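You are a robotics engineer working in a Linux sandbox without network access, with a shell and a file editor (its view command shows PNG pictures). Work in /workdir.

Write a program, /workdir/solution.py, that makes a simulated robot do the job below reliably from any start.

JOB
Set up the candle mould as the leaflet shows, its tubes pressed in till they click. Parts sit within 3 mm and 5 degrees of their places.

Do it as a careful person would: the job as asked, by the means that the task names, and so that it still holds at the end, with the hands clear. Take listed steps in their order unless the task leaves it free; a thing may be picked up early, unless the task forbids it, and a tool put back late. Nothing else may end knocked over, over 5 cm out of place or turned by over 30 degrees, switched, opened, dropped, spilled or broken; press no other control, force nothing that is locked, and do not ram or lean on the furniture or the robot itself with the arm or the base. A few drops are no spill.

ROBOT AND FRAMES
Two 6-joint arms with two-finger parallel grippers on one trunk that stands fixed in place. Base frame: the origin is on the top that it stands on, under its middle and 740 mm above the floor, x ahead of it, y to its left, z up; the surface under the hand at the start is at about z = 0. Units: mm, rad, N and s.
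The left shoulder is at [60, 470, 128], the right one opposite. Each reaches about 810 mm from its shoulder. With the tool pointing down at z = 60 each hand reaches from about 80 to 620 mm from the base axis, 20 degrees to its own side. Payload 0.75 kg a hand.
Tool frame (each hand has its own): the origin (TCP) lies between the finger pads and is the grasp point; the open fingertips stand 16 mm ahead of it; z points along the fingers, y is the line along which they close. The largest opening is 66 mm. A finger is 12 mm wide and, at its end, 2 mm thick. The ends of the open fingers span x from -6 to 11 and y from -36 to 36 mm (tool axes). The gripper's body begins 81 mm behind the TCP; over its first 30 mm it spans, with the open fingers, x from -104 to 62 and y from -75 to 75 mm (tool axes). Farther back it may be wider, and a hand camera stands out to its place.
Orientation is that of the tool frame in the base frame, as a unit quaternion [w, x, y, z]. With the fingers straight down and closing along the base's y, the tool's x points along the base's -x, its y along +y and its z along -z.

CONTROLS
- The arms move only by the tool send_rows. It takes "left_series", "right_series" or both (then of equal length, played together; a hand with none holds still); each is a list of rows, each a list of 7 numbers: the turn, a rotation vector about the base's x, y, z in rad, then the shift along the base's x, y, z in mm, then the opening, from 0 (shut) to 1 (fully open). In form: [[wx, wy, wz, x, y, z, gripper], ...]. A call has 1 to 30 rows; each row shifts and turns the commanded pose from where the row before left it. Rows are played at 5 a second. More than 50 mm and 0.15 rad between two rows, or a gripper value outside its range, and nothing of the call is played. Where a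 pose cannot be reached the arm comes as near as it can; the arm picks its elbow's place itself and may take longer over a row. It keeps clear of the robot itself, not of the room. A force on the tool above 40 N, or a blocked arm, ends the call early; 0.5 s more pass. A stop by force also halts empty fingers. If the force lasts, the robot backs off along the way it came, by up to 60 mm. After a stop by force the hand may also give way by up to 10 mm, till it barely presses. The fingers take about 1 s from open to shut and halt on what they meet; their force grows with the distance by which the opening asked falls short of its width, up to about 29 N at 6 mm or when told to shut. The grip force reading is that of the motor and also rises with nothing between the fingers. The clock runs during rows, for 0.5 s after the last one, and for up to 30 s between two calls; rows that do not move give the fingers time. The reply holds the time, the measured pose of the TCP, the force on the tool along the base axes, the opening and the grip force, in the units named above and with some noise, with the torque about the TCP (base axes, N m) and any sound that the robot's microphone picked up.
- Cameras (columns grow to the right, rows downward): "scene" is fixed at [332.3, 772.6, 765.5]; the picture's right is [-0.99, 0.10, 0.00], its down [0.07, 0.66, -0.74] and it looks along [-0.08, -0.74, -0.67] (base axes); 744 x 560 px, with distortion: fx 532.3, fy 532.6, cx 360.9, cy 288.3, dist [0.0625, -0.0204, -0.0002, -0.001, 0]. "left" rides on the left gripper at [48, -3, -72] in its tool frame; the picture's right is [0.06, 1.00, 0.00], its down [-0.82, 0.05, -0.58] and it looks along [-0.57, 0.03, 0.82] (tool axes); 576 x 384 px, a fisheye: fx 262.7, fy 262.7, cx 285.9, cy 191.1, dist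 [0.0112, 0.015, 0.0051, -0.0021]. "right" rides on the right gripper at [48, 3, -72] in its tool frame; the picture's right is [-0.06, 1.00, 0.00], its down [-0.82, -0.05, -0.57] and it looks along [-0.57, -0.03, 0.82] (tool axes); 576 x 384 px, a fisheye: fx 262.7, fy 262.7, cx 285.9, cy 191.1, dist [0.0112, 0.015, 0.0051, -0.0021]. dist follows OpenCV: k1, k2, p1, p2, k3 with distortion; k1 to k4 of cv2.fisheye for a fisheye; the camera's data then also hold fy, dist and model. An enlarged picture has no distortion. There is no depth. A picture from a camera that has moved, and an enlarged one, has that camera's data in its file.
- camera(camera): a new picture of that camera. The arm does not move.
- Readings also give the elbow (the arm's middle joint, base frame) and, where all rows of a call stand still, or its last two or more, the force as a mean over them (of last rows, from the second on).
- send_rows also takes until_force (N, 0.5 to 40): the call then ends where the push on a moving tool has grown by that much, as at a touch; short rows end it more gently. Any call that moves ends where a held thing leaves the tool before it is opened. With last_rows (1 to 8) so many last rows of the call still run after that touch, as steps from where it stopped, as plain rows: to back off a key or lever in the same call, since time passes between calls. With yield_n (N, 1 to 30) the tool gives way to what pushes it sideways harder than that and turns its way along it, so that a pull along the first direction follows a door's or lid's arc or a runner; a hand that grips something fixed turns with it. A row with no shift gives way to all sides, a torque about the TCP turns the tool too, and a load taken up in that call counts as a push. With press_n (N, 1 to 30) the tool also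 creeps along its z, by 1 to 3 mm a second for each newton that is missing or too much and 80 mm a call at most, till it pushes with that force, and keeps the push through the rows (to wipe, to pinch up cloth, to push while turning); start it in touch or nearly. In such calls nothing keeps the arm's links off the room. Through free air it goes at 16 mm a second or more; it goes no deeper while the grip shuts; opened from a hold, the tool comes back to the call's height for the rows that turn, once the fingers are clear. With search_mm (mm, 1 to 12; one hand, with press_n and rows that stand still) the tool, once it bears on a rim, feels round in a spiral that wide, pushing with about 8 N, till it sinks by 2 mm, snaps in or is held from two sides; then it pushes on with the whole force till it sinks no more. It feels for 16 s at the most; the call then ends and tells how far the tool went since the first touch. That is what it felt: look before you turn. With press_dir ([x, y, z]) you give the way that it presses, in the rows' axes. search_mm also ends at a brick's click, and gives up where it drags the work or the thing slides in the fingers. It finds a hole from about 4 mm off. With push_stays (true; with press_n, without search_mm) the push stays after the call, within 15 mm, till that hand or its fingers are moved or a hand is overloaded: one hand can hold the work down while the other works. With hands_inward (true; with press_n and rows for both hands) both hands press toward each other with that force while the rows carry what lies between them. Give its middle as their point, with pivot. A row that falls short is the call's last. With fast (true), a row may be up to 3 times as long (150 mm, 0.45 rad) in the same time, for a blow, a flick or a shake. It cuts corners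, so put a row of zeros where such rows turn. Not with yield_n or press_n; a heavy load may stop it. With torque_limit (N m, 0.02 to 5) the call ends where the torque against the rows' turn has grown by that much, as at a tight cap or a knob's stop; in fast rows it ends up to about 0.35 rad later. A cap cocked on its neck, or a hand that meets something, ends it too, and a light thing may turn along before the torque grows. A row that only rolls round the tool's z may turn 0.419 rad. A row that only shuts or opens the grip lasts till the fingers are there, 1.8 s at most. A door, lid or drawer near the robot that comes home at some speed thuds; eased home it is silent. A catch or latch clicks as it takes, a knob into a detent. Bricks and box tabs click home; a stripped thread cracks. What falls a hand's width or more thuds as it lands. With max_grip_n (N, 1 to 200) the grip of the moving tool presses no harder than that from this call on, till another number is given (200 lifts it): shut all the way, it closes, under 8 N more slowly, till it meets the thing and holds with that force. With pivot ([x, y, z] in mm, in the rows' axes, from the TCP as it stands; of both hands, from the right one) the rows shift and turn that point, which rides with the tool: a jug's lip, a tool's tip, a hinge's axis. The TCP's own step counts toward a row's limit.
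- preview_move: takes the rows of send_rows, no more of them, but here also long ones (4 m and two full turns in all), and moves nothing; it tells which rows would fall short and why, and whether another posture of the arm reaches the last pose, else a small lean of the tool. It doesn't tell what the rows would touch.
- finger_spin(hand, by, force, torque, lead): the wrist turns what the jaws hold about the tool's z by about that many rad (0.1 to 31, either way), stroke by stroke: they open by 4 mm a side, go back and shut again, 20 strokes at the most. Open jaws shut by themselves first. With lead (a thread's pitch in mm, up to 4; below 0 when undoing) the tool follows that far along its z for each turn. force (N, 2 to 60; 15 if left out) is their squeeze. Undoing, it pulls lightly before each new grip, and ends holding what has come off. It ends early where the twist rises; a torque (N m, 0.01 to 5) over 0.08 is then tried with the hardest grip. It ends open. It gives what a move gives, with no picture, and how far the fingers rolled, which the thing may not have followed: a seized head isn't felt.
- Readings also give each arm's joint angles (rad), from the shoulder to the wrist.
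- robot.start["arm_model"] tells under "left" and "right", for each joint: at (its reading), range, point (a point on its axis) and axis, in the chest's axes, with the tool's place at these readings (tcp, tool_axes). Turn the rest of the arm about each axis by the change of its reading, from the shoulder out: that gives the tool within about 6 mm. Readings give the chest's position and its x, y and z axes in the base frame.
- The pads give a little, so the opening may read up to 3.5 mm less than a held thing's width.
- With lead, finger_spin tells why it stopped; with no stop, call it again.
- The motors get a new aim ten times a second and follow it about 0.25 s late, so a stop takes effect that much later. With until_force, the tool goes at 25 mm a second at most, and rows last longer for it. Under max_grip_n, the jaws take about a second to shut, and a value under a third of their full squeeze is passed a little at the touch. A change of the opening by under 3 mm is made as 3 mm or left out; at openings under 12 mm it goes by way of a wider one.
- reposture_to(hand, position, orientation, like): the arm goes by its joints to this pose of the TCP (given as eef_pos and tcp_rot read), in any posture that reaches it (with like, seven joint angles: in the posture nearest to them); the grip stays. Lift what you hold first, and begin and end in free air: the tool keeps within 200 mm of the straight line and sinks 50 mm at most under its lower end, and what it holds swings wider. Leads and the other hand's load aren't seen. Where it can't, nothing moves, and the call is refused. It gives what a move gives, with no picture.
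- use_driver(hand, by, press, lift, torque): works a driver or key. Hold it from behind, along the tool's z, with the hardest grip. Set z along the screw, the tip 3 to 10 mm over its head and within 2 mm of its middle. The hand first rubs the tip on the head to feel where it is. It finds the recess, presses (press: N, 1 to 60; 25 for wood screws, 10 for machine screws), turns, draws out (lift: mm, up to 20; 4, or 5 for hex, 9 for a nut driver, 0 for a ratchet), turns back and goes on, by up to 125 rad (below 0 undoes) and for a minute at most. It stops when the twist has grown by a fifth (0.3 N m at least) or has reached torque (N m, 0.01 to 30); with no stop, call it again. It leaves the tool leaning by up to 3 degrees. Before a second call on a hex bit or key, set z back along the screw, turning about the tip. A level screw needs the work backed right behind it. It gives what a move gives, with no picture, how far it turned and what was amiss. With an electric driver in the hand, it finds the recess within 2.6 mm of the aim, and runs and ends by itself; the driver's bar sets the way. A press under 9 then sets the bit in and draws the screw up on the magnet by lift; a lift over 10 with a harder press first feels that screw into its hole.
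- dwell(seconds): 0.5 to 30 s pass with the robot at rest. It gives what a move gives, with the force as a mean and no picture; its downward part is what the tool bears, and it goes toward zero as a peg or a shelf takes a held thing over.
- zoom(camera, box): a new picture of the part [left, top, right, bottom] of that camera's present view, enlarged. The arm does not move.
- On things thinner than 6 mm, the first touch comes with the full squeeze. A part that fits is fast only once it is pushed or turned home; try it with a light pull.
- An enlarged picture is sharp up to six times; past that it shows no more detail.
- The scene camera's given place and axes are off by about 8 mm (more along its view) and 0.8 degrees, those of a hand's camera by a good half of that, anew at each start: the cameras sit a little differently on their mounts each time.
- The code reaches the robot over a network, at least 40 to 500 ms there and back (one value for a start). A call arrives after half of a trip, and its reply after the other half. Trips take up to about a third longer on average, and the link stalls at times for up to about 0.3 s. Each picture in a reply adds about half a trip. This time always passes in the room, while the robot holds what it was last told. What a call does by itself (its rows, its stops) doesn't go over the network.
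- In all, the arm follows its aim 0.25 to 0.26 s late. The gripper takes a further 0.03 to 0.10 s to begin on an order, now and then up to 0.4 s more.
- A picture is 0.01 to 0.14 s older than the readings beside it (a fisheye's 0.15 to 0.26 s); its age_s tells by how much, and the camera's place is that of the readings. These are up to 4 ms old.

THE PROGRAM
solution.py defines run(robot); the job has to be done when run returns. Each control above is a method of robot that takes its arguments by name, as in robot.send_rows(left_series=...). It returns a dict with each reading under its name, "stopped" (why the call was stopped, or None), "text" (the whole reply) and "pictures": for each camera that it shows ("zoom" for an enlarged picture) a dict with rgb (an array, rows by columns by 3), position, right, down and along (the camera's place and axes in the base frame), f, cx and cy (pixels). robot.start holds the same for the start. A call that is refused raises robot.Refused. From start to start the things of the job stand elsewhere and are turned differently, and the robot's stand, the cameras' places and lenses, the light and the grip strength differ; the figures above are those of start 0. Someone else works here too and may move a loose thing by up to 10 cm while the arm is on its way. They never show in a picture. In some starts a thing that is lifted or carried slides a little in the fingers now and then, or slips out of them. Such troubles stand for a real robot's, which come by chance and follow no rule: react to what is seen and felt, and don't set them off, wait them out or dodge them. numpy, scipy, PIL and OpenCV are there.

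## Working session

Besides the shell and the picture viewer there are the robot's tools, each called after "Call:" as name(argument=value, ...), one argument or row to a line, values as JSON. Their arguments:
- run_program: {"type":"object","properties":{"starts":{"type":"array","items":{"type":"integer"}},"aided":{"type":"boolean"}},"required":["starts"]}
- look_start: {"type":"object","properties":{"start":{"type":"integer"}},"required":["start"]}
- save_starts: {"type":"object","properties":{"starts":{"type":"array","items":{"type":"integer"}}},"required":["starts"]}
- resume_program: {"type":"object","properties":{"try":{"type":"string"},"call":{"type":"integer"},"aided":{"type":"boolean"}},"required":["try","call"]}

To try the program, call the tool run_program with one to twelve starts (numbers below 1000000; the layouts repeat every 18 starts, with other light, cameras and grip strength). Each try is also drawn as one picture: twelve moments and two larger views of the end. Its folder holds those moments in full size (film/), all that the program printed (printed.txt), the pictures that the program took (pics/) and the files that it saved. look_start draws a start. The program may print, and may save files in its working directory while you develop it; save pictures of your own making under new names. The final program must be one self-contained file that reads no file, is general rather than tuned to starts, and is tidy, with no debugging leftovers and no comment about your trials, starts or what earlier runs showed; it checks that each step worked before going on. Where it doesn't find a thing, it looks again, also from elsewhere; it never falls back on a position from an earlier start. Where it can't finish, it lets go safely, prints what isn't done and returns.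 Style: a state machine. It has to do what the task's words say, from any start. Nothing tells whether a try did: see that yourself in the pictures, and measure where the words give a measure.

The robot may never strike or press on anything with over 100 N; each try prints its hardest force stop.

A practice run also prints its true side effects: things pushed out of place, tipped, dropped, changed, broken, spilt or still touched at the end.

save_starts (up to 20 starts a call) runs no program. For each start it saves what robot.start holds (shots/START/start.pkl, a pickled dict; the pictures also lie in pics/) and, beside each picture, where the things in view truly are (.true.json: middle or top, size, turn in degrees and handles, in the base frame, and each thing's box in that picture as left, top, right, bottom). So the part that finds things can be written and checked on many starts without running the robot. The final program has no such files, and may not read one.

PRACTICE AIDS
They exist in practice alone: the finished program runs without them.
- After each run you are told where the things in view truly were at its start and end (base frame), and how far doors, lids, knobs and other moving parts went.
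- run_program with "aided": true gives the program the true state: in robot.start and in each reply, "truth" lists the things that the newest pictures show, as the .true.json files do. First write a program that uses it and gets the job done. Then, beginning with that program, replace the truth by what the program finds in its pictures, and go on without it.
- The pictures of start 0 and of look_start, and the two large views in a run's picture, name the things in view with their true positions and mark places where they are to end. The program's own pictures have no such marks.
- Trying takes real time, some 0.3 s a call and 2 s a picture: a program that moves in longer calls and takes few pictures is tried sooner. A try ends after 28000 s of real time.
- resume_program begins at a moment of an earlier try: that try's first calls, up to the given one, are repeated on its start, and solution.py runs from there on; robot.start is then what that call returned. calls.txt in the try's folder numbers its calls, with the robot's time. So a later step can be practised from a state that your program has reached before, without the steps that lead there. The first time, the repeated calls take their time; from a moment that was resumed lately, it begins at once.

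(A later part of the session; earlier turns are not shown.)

```bash
cd /workdir; ls; wc -l src/*.py dev/*.py; cat dev/build.sh; cat dev/hooks.py
```

```text
__pycache__
dev
pics
runs
shots
solution.py
src
start0
tmp
    96 src/a_geom.py
   165 src/b_shape.py
   151 src/c_parts.py
   229 src/d_view.py
   257 src/e_arm.py
   127 src/f_room.py
   212 src/g_find.py
    94 src/h_calib.py
   157 src/i_plan.py
   186 src/j_scout.py
   160 src/k_hands.py
   153 src/m_job.py
    26 dev/cam0.py
   109 dev/dv.py
    29 dev/e1.py
    93 dev/hooks.py
    47 dev/kin0.py
    39 dev/rec.py
    36 dev/x1.py
    28 dev/x2.py
    16 dev/x3.py
  2410 total
#!/bin/bash
cd /workdir; cat src/[a-y]_*.py "$@" > solution.py; python3 -m py_compile solution.py && wc -l solution.py


# ---- development hooks (not part of the final program)
import sys,os,pickle,time,traceback
sys.path.insert(0,'/workdir/dev')
from rec import Rec
np.set_printoptions(precision=2,suppress=True,linewidth=170)
LOG=open('out.txt','w'); REC=[None]
def ncall(): return len(REC[0].log)-1
def log(*a): print(f'[{ncall()}]',*a,file=LOG,flush=True)
def dd(t): return np.r_[t[:3]/DEG,t[3:]].round(1)
def _draw(view,shape,T,others):
    im=view.rgb[:,:,::-1].copy(); o=Outline(view,shape,T,others)
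    if len(o.pixels):
        w,g=view.edges_across(o.pixels,o.normals,4); hit=((np.abs(w)<1.5)&(g>0.3)).any(1)
        for p,h in zip(o.pixels,hit): cv2.circle(im,(int(p[0]*8+.5),int(p[1]*8+.5)),7,(0,255,0) if h else (255,0,255),-1,cv2.LINE_AA,3)
    return im
_fit=fit_shape; NF=[0]
def fit_shape(views,shape,T0,ways,tries=4):
    f=_fit(views,shape,T0,ways,tries); who=sys._getframe(1).f_code.co_name
    if who not in('see_landmarks','sharpened','see_base','see_fingers') and not(who=='fit_held' and sys._getframe(2).f_code.co_name=='<genexpr>'):
        if who in('fit','fit_held'): who=sys._getframe(2).f_code.co_name
        name=[k for k,s in SHAPES.items() if s is shape]; NF[0]+=1; os.makedirs('fits',exist_ok=True); v,others=views[0]
        log(f'   fit{NF[0]}',who,name[0] if name else '?',f'{f.score:.2f} n{f.count} m{f.merit:.2f}',dd(twist_between(T0,f.T)))
        cv2.imwrite(f'fits/{NF[0]}.jpg',_draw(v,shape,f.T,others))
        pickle.dump(dict(call=ncall(),kind=name[0] if name else None,T0=T0,T=f.T,ways=ways,cam=v.T,tool=v.tool,gap=v.gap,who=who,lens={k:x for k,x in v.lens.items() if k!='rgb'},
            others=[([k for k,s in SHAPES.items() if s is sh] or ['fingers'])[0:1]+[T] for sh,T in others]),open(f'fits/{NF[0]}.pkl','wb'))
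    return f
_settle=Rig.settle
def settle(self,arm,goal,point,*a,**k):
    n=ncall(); e0=np.linalg.norm(apply(arm.tool,point)-apply(goal,point)); _settle(self,arm,goal,point,*a,**k)
    log(f'   settle {e0:.1f} ->',(apply(arm.tool,point)-apply(goal,point)).round(1),(twist_between(goal,arm.tool)[:3]/DEG).round(1),ncall()-n)
Rig.settle=settle
def last(): return [r for n,k,r in REC[0].log if 'clock' in r][-1]
def save_state(job,name,state):
    job.state_name=state
    r=job.rig.robot; job.rig.robot=None; c=job.scout.calibration; keep=c.sightings,c.bearings; c.sightings,c.bearings=[],[]
    job.ncall=ncall()+getattr(job,'call0',0); open(f'state_{name}.pkl','wb').write(_dumps(job)); job.rig.robot=r; c.sightings,c.bearings=keep
import io
class _P(pickle.Pickler):
    def persistent_id(s,o): return o.__name__ if isinstance(o,type) and globals().get(o.__name__) is o and o.__module__==__name__ else None
class _U(pickle.Unpickler):
    def persistent_load(s,n): return globals()[n]
def _dumps(o):
    import copyreg
    class P(_P):
        def reducer_override(s,x):
            if type(x).__module__==__name__ and not isinstance(x,type) and hasattr(x,'__dict__'): return (copyreg._reconstructor,(type(x),object,None),x.__dict__)
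            return NotImplemented
    b=io.BytesIO(); P(b).dump(o); return b.getvalue()
def load_state(path,robot):
    job=_U(open(path,'rb')).load(); job.rig.robot=robot; job.call0=job.ncall
    job.room.fixed=Room(job.rig).fixed
    return job
def resumed(robot):
    return load_state(open('/workdir/tmp/resume').read().strip(),robot) if robot.start['clock']>1 else None
def print(*a,file=None,**k):
    import builtins
    builtins.print(*a,file=file,**k) if file else (builtins.print(*a),log('PRINT',*a))
def _wrap_state(name):
    f=getattr(Job,name)
    def g(self):
        if name in('choose',) and self.room.things: save_state(self,f'{ncall()+getattr(self,"call0",0)}',name)
        p=self.plan
        log('>>',name,f'{last()["clock"]:.0f}s',(p.arm.name,p.thing.kind,p.thing.middle.round(),p.slot,round(p.cost,1),p.gap) if name=='take' else '')
        if name in('set_in','take','release','press','carry','recover','search','put_down'): save_state(self,f'{ncall()+getattr(self,"call0",0)}',name)
        r=f(self)
        if name in('survey','search'): log([(t.kind,*t.middle[:2].round().astype(int).tolist()) for t in self.room.things if t.slot is None])
        return r
    g.__name__=name; setattr(Job,name,g)
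for _n in [n for n,f in vars(Job).items() if callable(f) and f.__code__.co_argcount==1 and n not in('due','__init__')]: _wrap_state(_n)
def _rep(arm,tag,goal=None):
    r=last(); log('  ',tag,dd(twist_between(goal,arm.carried)) if goal is not None else '',r.get(arm.name+'_mean force') or r[arm.name+'_wrist_force'],arm.gap,r[arm.name+'_grip_force'],[l for l in r['text'].split('\n') if 'heard' in l])
_push=Rig.push
def push(self,arm,goal,force,point,*a,**k):
    _push(self,arm,goal,force,point,*a,**k); _rep(arm,f'push {np.linalg.norm(force):.0f}',goal@arm.in_hand if arm.holding else None)
Rig.push=push
_lower=Hands.lower
def lower(self,arm,goal):
    _rep(arm,'lined',goal); r=_lower(self,arm,goal); _rep(arm,f'lowered {r}',goal); return r
Hands.lower=lower
_inspect=Hands.inspect
def inspect(self,arm,thing,slot):
    r=_inspect(self,arm,thing,slot); s,seat=self.support(thing.kind,slot)
    log('   inspect',r,thing.kind,dd(twist_between(squared(thing.T,s.T@seat,thing.kind),thing.T))); return r
Hands.inspect=inspect
def run(robot):
    R=REC[0]=Rec(robot); t0=time.time(); c0=time.process_time()
    try:
        J=resumed(R) or Job(R)
        J.run(getattr(J,getattr(J,'state_name','survey')))
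    except Exception: log(traceback.format_exc())
    finally: R.save(); log('END real',round(time.time()-t0),'cpu',round(time.process_time()-c0),'heard',[(i,l) for i,(n,k,r) in enumerate(R.log) for l in r.get('text','').split('\n') if 'heard' in l])
```

```bash
cd /workdir; cat src/m_job.py; cat src/k_hands.py
```

```text
# ------------------------------------------------------------------ the job

ORDER = (("tube", SLOTS), ("pan", (0.0,)), ("bar", (0.0,)), ("pin", SLOTS))


class Job:
    """A state machine: each state is a method that does one step and gives the next state."""
    PATIENCE = 10   # troubles in a row, with no part set in between them

    def __init__(self, robot):
        self.rig = Rig(robot)
        self.room = Room(self.rig)
        self.scout, self.planner = Scout(self.rig, self.room), Planner(self.room)
        self.hands = Hands(self.rig, self.room, self.scout)
        self.plan = self.last_seen = None
        self.troubles, self.misfits, self.failed_grasps, self.doubt = 0, 0, [], False

    def run(self, state):
        while state:
            try:
                state = state()
            except (Failed, Stopped) as trouble:
                print(f"{state.__name__}: {trouble}")
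                self.troubles += 1
                self.doubt |= isinstance(trouble, (Misplaced, Stopped))
                state = self.recover if self.troubles < self.PATIENCE else None

    def due(self):
        """The kind of part whose turn it is, and its empty places."""
        for kind, slots in ORDER:
            empty = [slot for slot in slots if all(thing.slot != slot for thing in self.room.all(kind))]
            if empty:
                return kind, empty
        return None, []

    def lose(self, thing):
        self.last_seen = thing.middle * (1, 1, 0)
        if thing in self.room.things:
            self.room.things.remove(thing)

    def survey(self):
        if not self.scout.first_survey():
            raise Failed("the base cannot be found")
        return self.choose

    def choose(self):
        kind, slots = self.due()
        if kind is None:
            return self.finish
        loose = [thing for thing in self.room.all(kind) if thing.slot is None]
        if len(loose) < len(slots):
            return self.search
        for thing in loose:
            if not thing.sure and not (kind == "pin" and thing.upright) and not self.scout.examine(thing):
                self.lose(thing)
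                raise Failed(f"the {kind} is not where it was")
        plans = [plan for thing in loose for plan in self.planner.plans(thing, slots)]
        if not plans:
            raise Failed(f"no hand can take the {kind}")
        self.plan = min(plans, key=lambda plan: plan.cost + 12 * sum(
            np.abs(twist_between(tool, plan.thing.T @ plan.grasp) / (0.2, 0.2, 0.2, 9, 9, 9)).max() < 1
            for tool in self.failed_grasps))
        return self.take

    def search(self):
        kind = self.due()[0]
        for view in self.scout.search_views(self.last_seen):
            self.scout.refresh(view)
            if self.scout.missing()[kind] <= 0:
                return self.choose
        raise Failed(f"a {kind} cannot be found")

    def take(self):
        plan, self.misfits = self.plan, 0
        self.failed_grasps.append(plan.thing.T @ plan.grasp)
        self.hands.approach(plan)
        self.hands.grasp(plan)
        self.hands.lift(plan.arm, LIFTS[plan.thing.kind])
        return self.carry

    def carry(self):
        arm, thing = self.plan.arm, self.plan.thing
        if not self.scout.find_held(arm):
            raise Failed(f"the {thing.kind} cannot be made out in the hand")
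        held = replace(self.plan, grasp=inv(arm.in_hand))
        plans = self.planner.finished([held], self.due()[1])
        if not plans or self.misfits > 2:
            return self.put_down
        self.plan = min(plans, key=lambda plan: plan.cost + 3 * (plan.slot != held.slot))
        self.hands.go_above(arm, shifted(self.plan.goal @ held.grasp, Z * ENTRIES[thing.kind]), (35, 22))
        return self.set_in

    def set_in(self):
        arm, thing = self.plan.arm, self.plan.thing
        self.misfits += 1
        goal = self.hands.line_up(self.plan)
        self.rig.heard = ""
        if not self.hands.lower(arm, goal):
            raise Failed(f"the {thing.kind} does not go in")
        return self.press if thing.kind == "tube" else self.release

    def press(self):
        arm = self.plan.arm
        if self.hands.press_home(arm):
            return self.release
        self.hands.let_go(arm)
        self.hands.inspect(arm, self.plan.thing, self.plan.slot)
        self.plan = None
        raise Failed("the tube has not clicked")

    def release(self):
        arm, thing, slot = self.plan.arm, self.plan.thing, self.plan.slot
        self.hands.let_go(arm)
        self.plan = None
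        if not self.hands.inspect(arm, thing, slot):
            raise Misplaced(f"the {thing.kind} does not sit in its place")
        thing.slot, self.troubles = slot, 0
        return self.choose

    def put_down(self):
        arm = self.plan.arm
        goal = self.planner.resting_place(arm, self.due()[1])
        if goal is None:
            raise Failed(f"the {arm.holding.kind} cannot be laid down")
        self.hands.lay_down(arm, goal)
        self.plan = None
        return self.choose

    def recover(self):
        if not self.plan:
            return self.choose
        arm, thing = self.plan.arm, self.plan.thing
        if arm.holding and arm.gap > 2.5:
            above = SEATS[thing.kind] + ENTRIES[thing.kind] + 20 - arm.carried[2, 3]
            near = self.plan.slot is not None and np.linalg.norm((arm.carried - self.plan.goal)[:2, 3]) < 30
            if near and above > 0:
                self.hands.lift(arm, above)
            return self.carry
        if arm.holding:
            thing.T, arm.holding = arm.carried, None
            self.rig.robot.dwell(seconds=2)
        self.rig.set_gap(arm, release_gap(thing.kind))
        if np.linalg.norm(arm.tool[:3, 3] - thing.middle) < 110:
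            self.rig.line(arm, backed(arm.tool, 30), 10)
        self.lose(thing)
        self.plan = None
        return self.choose

    def finish(self):
        for arm in self.rig.arms:
            self.scout.park(arm)


# ------------------------------------------------------------------ handling

CLICKS = ("snap", "click")


class Failed(Exception):
    """A step did not work."""


class Misplaced(Failed):
    """A part that has been set in may have left its place."""


def strays(kind, A, B, top=False):
    """How far a part's ends, or just its top, lie apart between two poses."""
    ends = np.outer((1,) if top else (0, 1), Z * TUBE_LENGTH if kind == "tube" else Z * PIN_LENGTH)
    ends = ends if kind in ROUND else np.outer((-1, 1), X * 80)
    return np.linalg.norm(apply(A, ends) - apply(B, ends), axis=1).max()


def squared(T, goal, kind):
    """The goal, turned about its axis so that the part looks the same but has least far to turn."""
    if kind in ROUND:
        return pose(goal[:3, 3], turn_onto(T[:3, 2], goal[:3, 2]) @ T[:3, :3])
    return max(goal @ alike(kind), key=lambda G: G[:3, 0] @ T[:3, 0])


class Hands:
    """Takes parts and sets them in, correcting each move by what the hand's camera sees."""

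    def __init__(self, rig, room, scout):
        self.rig, self.room, self.scout = rig, room, scout

    def go_above(self, arm, tool, heights):
        for height, back in itertools.product(heights, (0, 30)):
            q = arm.solve(shifted(backed(tool, back), Z * height))
            if self.room.clearance(arm, q, load=arm.load) > 8:
                return self.room.go(arm, q)
        self.room.go(arm, arm.solve(tool))

    def approach(self, plan):
        """Come over a loose part and see that it is still there."""
        arm, thing = plan.arm, plan.thing
        self.scout.take_turn(arm)
        self.rig.set_gap(arm, FULL_GAP)
        self.go_above(arm, backed(thing.T @ plan.grasp, HOVER), (130, 90, 50))
        self.scout.refresh(self.rig.view(arm))
        if thing not in self.room.things:
            raise Failed(f"the {thing.kind} has been moved")

    def grasp(self, plan):
        arm, thing, rig = plan.arm, plan.thing, self.rig
        rig.set_gap(arm, plan.gap)
        planned = thing.middle
        for distance in (HOVER, 22):
            rig.line(arm, backed(thing.T @ plan.grasp, distance), 15)
            seen = self.scout.measure(arm, thing, play=3 if thing.kind == "pin" else 1)
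            if seen is None:
                raise Failed(f"the {thing.kind} is not under the hand")
            thing.T = seen
            if np.linalg.norm(thing.middle - planned) > 12:
                raise Failed(f"the {thing.kind} has been moved")
        tool = thing.T @ plan.grasp
        rig.settle(arm, backed(tool, 20), TIPS, 0.9, tool[:3, 2])
        rig.line(arm, tool, 7)
        rig.settle(arm, tool, TIPS, 1.0, tool[:3, 0], 2)
        rig.set_gap(arm, 0)
        if abs(arm.gap - WIDTHS[thing.kind] + 1.5) > 4:
            raise Failed(f"the fingers missed the {thing.kind}")
        arm.holding, arm.in_hand = thing, inv(arm.tool) @ thing.T
        arm.in_hand[1, 3] -= apply(inv(arm.tool), thing.middle)[1]

    def lift(self, arm, height):
        self.rig.line(arm, shifted(arm.tool, Z * height), 8, free=False)

    def support(self, kind, slot):
        """What the part is to rest on, and its seat in that thing's axes."""
        if kind == "tube":
            return self.room.one("base"), pose((slot, 0, SOCKET_FLOOR))
        if kind == "pan":
            return Thing("stand", self.room.one("base").T), pose(Z * SEATS["pan"])
        if kind == "bar":
            return self.room.one("pan"), pose(Z * SADDLE_FLOOR)
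        bar = self.room.one("bar")
        along = slot * np.sign(bar.T[:3, 0] @ self.room.one("base").T[:3, 0])
        return bar, pose((along, 0, BAR_HEIGHT - PIN_SHAFT))

    def view_of(self, arm, shape, T, support):
        return self.rig.view(arm, np.vstack([surround(shape, T, 5), surround(support.shape, support.T, 0)]))

    def line_up(self, plan):
        """Bring the held part just over its place; gives the pose that it has when it is home."""
        arm, thing, rig = plan.arm, plan.thing, self.rig
        support, seat = self.support(thing.kind, plan.slot)
        depth = ENTRIES[thing.kind]
        for turn in range(6):
            view = self.view_of(arm, thing.shape, arm.carried, support)
            if not self.scout.measure_held(arm, view) or strays(thing.kind, inv(plan.grasp), arm.in_hand) > 14:
                raise Failed(f"the {thing.kind} has shifted in the fingers")
            seen = self.scout.measure(arm, support, view)
            if seen is None:
                raise Misplaced(f"the place for the {thing.kind} cannot be made out")
            mouth = apply(seen @ seat, Z * depth)
            goal = flat_pose(*mouth[:2], yaw_of(seen[:3, 0]), mouth[2] - depth)
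            goal = squared(arm.carried if turn else plan.goal, goal, thing.kind)
            off = twist_between(arm.carried, shifted(goal, Z * depth))
            if off[5] > -9 and np.linalg.norm(off[3:5]) < 0.7 + 0.15 * turn and np.linalg.norm(off[:3]) < DEG:
                break
            tool = shifted(goal @ inv(arm.in_hand), Z * (depth + 5))
            if turn == 0:
                rig.line(arm, shifted(tool, Z * 3), 8)
            rig.line(arm, tool, 8)
            rig.settle(arm, tool, arm.in_hand[:3, 3], 0.6, Z, 3)
        return goal

    def lower(self, arm, goal):
        """Lower the part onto its seat; False if it is held up on the way."""
        depth = ENTRIES[arm.holding.kind]
        stages = ((depth - 14, 2.5), (depth - 45, 5), (1, 6)) if depth > 50 else ((-1, 2.0),)
        for height, speed in stages:
            self.rig.line(arm, shifted(goal @ inv(arm.in_hand), Z * height), speed, free=False)
            if arm.carried[2, 3] - goal[2, 3] > height + 5:
                return False
        return True

    def press_home(self, arm):
        """Press the held tube down, harder and harder, till it clicks."""
        tool, point = arm.tool, arm.carried[:3, 3]
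        for force in (14, 24, 31, 38, 45):
            if not self.rig.has_heard(CLICKS):
                self.rig.push(arm, tool, -Z * force, point)
        self.rig.relax(arm)
        return self.rig.has_heard(CLICKS)

    def lay_down(self, arm, goal):
        tool = goal @ inv(arm.in_hand)
        self.go_above(arm, tool, (60, 40))
        self.rig.line(arm, shifted(tool, Z * 12), 8)
        self.rig.line(arm, tool, 3, free=False)
        self.let_go(arm)

    def let_go(self, arm):
        thing, arm.holding = arm.holding, None
        thing.T, thing.sure = arm.carried, False
        self.rig.set_gap(arm, release_gap(thing.kind))
        self.rig.line(arm, backed(arm.tool, HOVER), 10)

    def inspect(self, arm, thing, slot):
        """Does the part sit in its place? None if this view does not tell. Updates the part's pose."""
        support, seat = self.support(thing.kind, slot)
        view = self.view_of(arm, thing.shape, thing.T, support)
        below, seen = self.scout.measure(arm, support, view), self.scout.measure(arm, thing, view, 3)
        if below is None or seen is None:
            return None
        seen = support.T @ inv(below) @ seen
        home = squared(seen, support.T @ seat, thing.kind)
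        thing.T, thing.sure = seen if strays(thing.kind, seen, home, top=True) > 3.5 else home, True
        return thing.T is home
```

```bash
cd /workdir; cat src/a_geom.py src/b_shape.py src/c_parts.py
```

```text
import itertools
from dataclasses import dataclass, replace

import cv2
import numpy as np
from scipy.optimize import least_squares
from scipy.spatial import ConvexHull
from scipy.spatial.transform import Rotation

X, Y, Z = np.eye(3)
DEG = np.pi / 180


# ------------------------------------------------------------------ poses (4 x 4 matrices, mm)

def unit(v):
    v = np.asarray(v, float)
    return v / np.maximum(np.linalg.norm(v, axis=-1, keepdims=True), 1e-12)


def wrap(angle):
    return (angle + np.pi) % (2 * np.pi) - np.pi


def rot(vector):
    return cv2.Rodrigues(np.asarray(vector, float))[0]


def rotvec(matrix):
    return Rotation.from_matrix(matrix[:3, :3]).as_rotvec()


def spin(axis, angles):
    """Turns about axis 0, 1 or 2, one for each angle."""
    angles = np.asarray(angles, float)
    i, j = (axis + 1) % 3, (axis + 2) % 3
    out = np.zeros(angles.shape + (3, 3))
    out[..., axis, axis] = 1
    out[..., i, i] = out[..., j, j] = np.cos(angles)
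    out[..., j, i] = np.sin(angles)
    out[..., i, j] = -out[..., j, i]
    return out


def pose(place=(0, 0, 0), turn=None):
    place, turn = np.asarray(place, float), np.eye(3) if turn is None else turn
    out = np.zeros(np.broadcast_shapes(place.shape[:-1], turn.shape[:-2]) + (4, 4))
    out[..., :3, :3], out[..., :3, 3], out[..., 3, 3] = turn, place, 1
    return out


def flat_pose(x, y, yaw, z=0.0):
    return pose((x, y, z), rot(Z * yaw))


def inv(T):
    return pose(-T[:3, :3].T @ T[:3, 3], T[:3, :3].T)


def apply(T, points):
    points = np.asarray(points, float) @ np.swapaxes(T[..., :3, :3], -1, -2)
    return points + (T[:3, 3] if T.ndim == 2 else T[..., None, :3, 3])


def shifted(T, shift):
    return pose(T[..., :3, 3] + shift, T[..., :3, :3])


def twisted(T, twist):
    """T turned about its own origin and shifted, both along the outer axes."""
    return pose(T[:3, 3] + twist[3:], rot(twist[:3]) @ T[:3, :3])


def twist_between(A, B):
    return np.r_[rotvec(B[:3, :3] @ A[:3, :3].T), B[:3, 3] - A[:3, 3]]


def yaw_of(v):
    return np.arctan2(v[1], v[0])


def angle_between(a, b):
    return np.arccos(np.clip(unit(a) @ unit(b), -1, 1))


def turn_onto(a, b):
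    return rot(unit(np.cross(a, b)) * angle_between(a, b))


def slides(*directions):
    """Ways in which a pose may be off, as twists of one standard deviation."""
    return np.array([np.r_[0, 0, 0, d] for d in directions], float)


def turns(T, pivot, *axes):
    return np.array([np.r_[a, np.cross(a, T[:3, 3] - pivot)] for a in axes], float)


# ------------------------------------------------------------------ shapes

@dataclass
class Solid:
    """An upright box or cylinder, with round holes (x, y, radius) right through it."""
    lo: np.ndarray
    hi: np.ndarray
    round: bool = False
    holes: tuple = ()

    def blocks(self, points, eye):
        """Which of the points does it hide from the eye?"""
        lo, hi = self.lo + 0.2, self.hi - 0.2
        way = eye - points
        way = np.where(np.abs(way) < 1e-9, 1e-9, way)
        a, b = (lo - points) / way, (hi - points) / way
        enter = np.maximum(np.minimum(a, b).max(1), 0)
        leave = np.minimum(np.maximum(a, b).min(1), 1)

        def through(x, y, radius):
            p, d = points[:, :2] - (x, y), way[:, :2]
            dd = (d * d).sum(1)
            middle = -(p * d).sum(1) / dd
            half = middle ** 2 - ((p * p).sum(1) - radius ** 2) / dd
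            half = np.where(half > 0, np.sqrt(np.abs(half)), -1)
            return middle - half, middle + half

        if self.round:
            a, b = through(*(lo + hi)[:2] / 2, (hi[0] - lo[0]) / 2)
            enter, leave = np.maximum(enter, a), np.minimum(leave, b)
        hidden = leave > enter
        for x, y, radius in self.holes:
            a, b = through(x, y, radius + 0.2)
            hidden &= ~((a <= enter) & (b >= leave))
        return hidden

    def distance(self, points):
        gap = np.abs(points - (self.lo + self.hi) / 2) - (self.hi - self.lo) / 2
        if self.round:
            side = np.linalg.norm(points[..., :2] - (self.lo + self.hi)[:2] / 2, axis=-1)
            gap = np.stack([side - (self.hi[0] - self.lo[0]) / 2, gap[..., 2]], -1)
        return np.linalg.norm(np.maximum(gap, 0), axis=-1) + np.minimum(gap.max(-1), 0)


class Hull:
    """The convex solid around some points."""

    def __init__(self, corners):
        self.planes = np.unique(ConvexHull(corners).equations.round(6), axis=0)
        self.lo, self.hi = np.min(corners, 0), np.max(corners, 0)

    def blocks(self, points, eye):
        height = points @ self.planes[:, :3].T + self.planes[:, 3] + 0.2
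        slope = (eye - points) @ self.planes[:, :3].T
        meet = -height / np.where(np.abs(slope) < 1e-9, 1e-9, slope)
        enter = np.where(slope < -1e-9, meet, 0).max(1, initial=0)
        return np.where(slope < -1e-9, 1, meet).min(1, initial=1) > enter

    def distance(self, points):
        return (points @ self.planes[:, :3].T + self.planes[:, 3]).max(-1)


class Shape:
    """A rigid thing: solids that hide and collide, and the edges that a picture shows of it."""

    def __init__(self, step=3.0):
        self.step, self.solids, self.barrels = step, [], []
        self.points, self.tangents = np.zeros((0, 3)), np.zeros((0, 3))

    def _edge(self, points, tangents):
        self.points = np.vstack([self.points, points])
        self.tangents = np.vstack([self.tangents, np.broadcast_to(tangents, points.shape)])
        return self

    def line(self, *corners):
        for a, b in zip(np.array(corners[:-1], float), np.array(corners[1:], float)):
            n = max(2, int(np.linalg.norm(b - a) / self.step))
            self._edge(a + np.outer((np.arange(n) + 0.5) / n, b - a), unit(b - a))
        return self

    def circle(self, x, radius, z, count=None):
        count = count or max(14, int(2 * np.pi * radius / (0.8 * self.step)))
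        a = np.arange(count) * 2 * np.pi / count
        c, s = np.cos(a), np.sin(a)
        return self._edge(np.c_[x + radius * c, radius * s, z + 0 * a], np.c_[-s, c, 0 * a])

    def rectangle(self, x0, x1, y0, y1, z):
        return self.line((x0, y0, z), (x1, y0, z), (x1, y1, z), (x0, y1, z), (x0, y0, z))

    def box(self, xs, ys, zs, holes=(), edges="top foot posts"):
        lo, hi = np.sort(np.array([xs, ys, zs], float)).T
        self.solids.append(Solid(lo, hi, False, holes))
        for name, z in (("top", hi[2]), ("foot", lo[2])):
            if name in edges:
                self.rectangle(lo[0], hi[0], lo[1], hi[1], z)
        if "posts" in edges:
            for x, y in itertools.product(xs, ys):
                self.line((x, y, lo[2]), (x, y, hi[2]))
        return self

    def cylinder(self, x, radius, zs, bore=None, edges="top foot sides"):
        holes = ((x, 0, bore),) if bore else ()
        self.solids.append(Solid(np.array([x - radius, -radius, zs[0]]),
                                 np.array([x + radius, radius, zs[1]]), True, holes))
        for name, z in (("top", zs[1]), ("foot", zs[0])):
            if name in edges:
                self.circle(x, radius, z)
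        if "sides" in edges:
            self.barrels.append((x, radius, zs))
        return self

    def hull(self, corners):
        self.solids.append(Hull(corners))
        return self

    def joined(self, *placed):
        """A new shape: this one with others set into it, each given as (shape, shift)."""
        out = Shape(self.step)
        for shape, shift in ((self, (0, 0, 0)), *placed):
            x, y, z = shift = np.array(shift, float)
            out._edge(shape.points + shift, shape.tangents)
            out.barrels += [(bx + x, r, (z0 + z, z1 + z)) for bx, r, (z0, z1) in shape.barrels]
            out.solids += [Solid(s.lo + shift, s.hi + shift, s.round,
                                 tuple((hx + x, hy + y, r) for hx, hy, r in s.holes))
                           for s in shape.solids]
        return out

    def outline(self, eye):
        """Edge points and their directions, with the barrels' sides as seen from the eye."""
        points, tangents = [self.points], [self.tangents]
        for x, radius, (z0, z1) in self.barrels:
            out = eye[:2] - (x, 0)
            if np.linalg.norm(out) < radius * 1.05:
                continue
            n = max(2, int((z1 - z0) / self.step))
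            z = z0 + (np.arange(n) + 0.5) / n * (z1 - z0)
            for side in (-1, 1):
                a = yaw_of(out) + side * np.arccos(radius / np.linalg.norm(out))
                points.append(np.c_[0 * z + x + radius * np.cos(a), 0 * z + radius * np.sin(a), z])
                tangents.append(np.tile(Z, (n, 1)))
        return np.vstack(points), np.vstack(tangents)

    def bounds(self):
        """The centre and radius of a ball around it."""
        lo, hi = np.min([s.lo for s in self.solids], 0), np.max([s.hi for s in self.solids], 0)
        return (lo + hi) / 2, np.linalg.norm(hi - lo) / 2

    def blocks(self, points, eye):
        hidden = np.zeros(len(points), bool)
        for solid in self.solids:
            hidden |= solid.blocks(points, eye)
        return hidden

    def distance(self, points):
        return np.min([solid.distance(points) for solid in self.solids], axis=0)

    def room_for(self, centres, radii, far=60.0):
        """For each row of balls, the least gap between it and the shape, up to far."""
        middle, reach = self.bounds()
        near = np.linalg.norm(centres - middle, axis=-1) - radii < reach + far
        gaps = np.full(near.shape, far)
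        gaps[near] = self.distance(centres[near]) - np.broadcast_to(radii, near.shape)[near]
        return np.minimum(gaps.min(-1), far)


# ------------------------------------------------------------------ the mould and its surroundings

SLOTS = (-60.0, 0.0, 60.0)      # sockets and holes, along the x of the base, pan, bar and blocks
SOCKET_FLOOR, SOCKET_RIM = 20.0, 35.7
TUBE_LENGTH, FLANGE_TOP = 120.0, 114.0
SADDLE_FLOOR, SADDLE_TOP = 14.8, 24.5
BAR_HEIGHT = 17.7
PIN_SHAFT, PIN_LENGTH = 130.0, 148.0
PIN_BLOCK_TOP, PIN_IN_BLOCK = 50.0, 5.5
ROUND = ("tube", "pin")


def both(a):
    return -a, a


def base_shape():
    shape = Shape().box(both(104.7), both(42.1), (0, 18.2), edges="top")
    shape.rectangle(*both(104.9), *both(41.9), 1.1)
    shape.box(both(125), both(10), (0, 4), edges="")
    for x in SLOTS:
        shape.cylinder(x, 17.9, (SOCKET_FLOOR, SOCKET_RIM), bore=13.15)
        shape.circle(x, 14.7, SOCKET_RIM).circle(x, 13.15, SOCKET_RIM - 1.9)
    return shape


def tube_shape():
    shape = Shape(2.5).cylinder(0, 12.95, (1.6, 110), edges="foot sides").cylinder(0, 16.45, (110, FLANGE_TOP))
    shape.cylinder(0, 13, (FLANGE_TOP, TUBE_LENGTH - 1), bore=10, edges="")
    return shape.circle(0, 11.96, TUBE_LENGTH).circle(0, 10.05, TUBE_LENGTH)


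def pan_shape():
    shape = Shape(2.5).box(both(94.6), both(26.55), (0, 1.2), [(x, 0, 13.7) for x in SLOTS], "foot")
    shape.box(both(94.6), both(26.55), (0.8, 4.8), [(x, 0, 15) for x in SLOTS], "")
    for x in SLOTS:
        shape.circle(x, 13.7, 1).circle(x, 15, 4.8)
    for k in (-1, 1):
        shape.box(both(93.6), (24.1 * k, 26.55 * k), (0, 15.7), edges="top")
        shape.box((91.15 * k, 94.7 * k), both(24), (0, 22.5), edges="")
        shape.box((79.6 * k, 91.15 * k), both(13.1), (3, SADDLE_FLOOR), edges="")
        for x, y, z in ((79.6, 8.4, SADDLE_FLOOR), (91.15, 24, 22.5), (94.7, 24, SADDLE_TOP)):
            shape.line((x * k, -y, z), (x * k, y, z))
        for j in (-1, 1):
            shape.box((79.6 * k, 91.15 * k), (8.45 * j, 13.1 * j), (3, 22.5), edges="")
            for y, z in ((8.45, 22.5), (10.5, SADDLE_TOP), (13.05, SADDLE_TOP)):
                shape.line((79.6 * k, y * j, z), (91.15 * k, y * j, z))
    return shape


def bar_shape():
    shape = Shape(2.5).box(both(90.5), both(8.05), (0, BAR_HEIGHT), [(x, 0, 4.4) for x in SLOTS])
    shape.box(both(90), both(7.5), (0, BAR_HEIGHT - 2.1), [(x, 0, 2.4) for x in SLOTS], "")
    for x in SLOTS:
        shape.circle(x, 4.4, BAR_HEIGHT).circle(x, 2.4, BAR_HEIGHT - 2.1).circle(x, 2.4, 0)
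    return shape


def pin_shape():
    shape = Shape(2.0).cylinder(0, 1.9, (2.5, PIN_SHAFT), edges="foot sides")
    shape.cylinder(0, 7.8, (PIN_SHAFT, PIN_LENGTH - 3), edges="foot sides")
    return shape.circle(0, 5.9, PIN_LENGTH)


def block_shape(length, height, hole):
    shape = Shape().box(both(length / 2), both(25), (0, height))
    for x in SLOTS:
        shape.circle(x, hole, height)
    return shape


def leaflet_shape():
    side = ((-96.5, 0), (39, 265), (96.5, 0))
    shape = Shape(8).hull([(x, y, z) for x in both(210) for y, z in side])
    return shape.line(*[(x, *side[k]) for x, k in ((-210, 0), (210, 0), (210, 1), (-210, 1), (-210, 0))])


def finger_shape(gap):
    """Both fingers in the tool's axes, with the edges that the hand's own camera sees."""
    shape = Shape(1.0)
    sections = ((15.5, -1.5, 8.3, 0, 1.6), (-12, -11.6, 13.7, 2.7, 14), (-30, -18.2, 21, 4.5, 23),
                (-48, -25, 28, 6.3, 26), (-72, -18, 20, 7, 26))
    for k in (-1, 1):
        def at(x, y, z):
            return x, k * (gap / 2 + y), z
        shape.line(at(8.32, -0.06, 15.5), at(-1.55, -0.06, 15.5), at(-16.39, 4.06, -25))
        shape.line(at(8.32, 1.58, 15.5), at(13.67, 13.94, -12))
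        shape.hull([at(x, y, z) for z, x0, x1, y0, y1 in sections for x in (x0, x1) for y in (y0, y1)])
    return shape.box((-20, 20), both(75), (-96, -72), edges="")


def hand_balls(gap):
    """Balls (x, y, z, radius) that fill the gripper, in the tool's axes; the bulky parts padded."""
    finger = [(x, y, z, r) for z, xs, y, r in (
        (14.7, (-0.8, 7.5), 0.9, 0.9), (8, (-2.3, 7.6), 2.8, 2.2), (0, (-3.6, 7.6), 5, 3.7),
        (-10, (-5.5, 8), 7.8, 5.5), (-22, (-8, 10), 11.5, 8), (-38, (-13, 1, 16), 14.5, 12),
        (-58, (-10, 10), 15, 14)) for x in xs]
    body = [(x, y, -84, 18) for x in (-8, 8) for y in range(-63, 64, 21)]
    body += [(30, 0, -80, 13), (48, 0, -79, 18), (-15, 0, -112, 35), (-50, 0, -120, 22),
             (-88, 8, -112, 32), (-88, -8, -112, 32)]
    return np.array([(x, k * (gap / 2 + y), z, r) for k in (-1, 1) for x, y, z, r in finger] + body)


def ball_row(a, b, radius, count):
    return np.c_[np.linspace(a, b, count), np.full(count, radius)]


SHAPES = {"base": base_shape(), "tube": tube_shape(), "pan": pan_shape(), "bar": bar_shape(),
          "pin": pin_shape(), "tube block": block_shape(180, 22, 14),
          "pin block": block_shape(170, PIN_BLOCK_TOP, 3.3), "leaflet": leaflet_shape()}
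SHAPES["stand"] = SHAPES["base"].joined(*[(SHAPES["tube"], (x, 0, SOCKET_FLOOR)) for x in SLOTS])
PART_BALLS = {
    "tube": np.vstack([ball_row((0, 0, 10), (0, 0, 95), 14, 7), [(0, 0, 108, 18)]]),
    "pan": np.vstack([ball_row((-84, y, 12), (84, y, 12), 15, 9) for y in both(14)]),
    "bar": ball_row((-83, 0, 9), (83, 0, 9), 11, 13),
    "pin": np.vstack([ball_row((0, 0, 3), (0, 0, 125), 5, 14), [(0, 0, 139, 11)]])}
# How each thing can lie on the table, seen from a frame under its middle with x along it.
LYING_TUBE = pose((-60, 0, 12.95), spin(1, 88.2 * DEG))
RESTS = {kind: [np.eye(4)] for kind in SHAPES}
RESTS["tube"] = [LYING_TUBE, flat_pose(0, 0, np.pi) @ LYING_TUBE]
RESTS["pin"] = [pose((-74, 0, 1.9), spin(1, 87.4 * DEG))]
RESTS["pan"].append(pose(Z * SADDLE_TOP, spin(0, np.pi)))
RESTS["bar"] += [pose(Z * height / 2, spin(0, roll * DEG)) @ pose(-Z * BAR_HEIGHT / 2)
                 for roll, height in ((90, 16.1), (-90, 16.1), (180, BAR_HEIGHT))]
MAST = Shape().cylinder(0, 50, (0, 46), edges="").cylinder(0, 38, (0, 90), edges="").hull(
    [(x + 24 * np.cos(a), 24 * np.sin(a), z) for x, z in ((3, 60), (-170, 600))
     for a in np.arange(8) * np.pi / 4])
ARM_FOOT = Shape().cylinder(0, 108, (0, 20), edges="").cylinder(0, 66, (0, 150), edges="").box(
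    (-190, 0), both(55), (0, 75), edges="")


@dataclass(eq=False)
class Thing:
    kind: str
    T: np.ndarray
    slot: float = None      # where along the base it has been set in; None while it is loose
    sure: bool = False      # has a close look told which way round it lies?

    @property
    def shape(self):
        return SHAPES[self.kind]

    @property
    def upright(self):
        return self.T[2, 2] > 0.9

    @property
    def middle(self):
        return apply(self.T, Z * {"tube": TUBE_LENGTH / 2, "pin": PIN_LENGTH - 9}.get(self.kind, 10))
```

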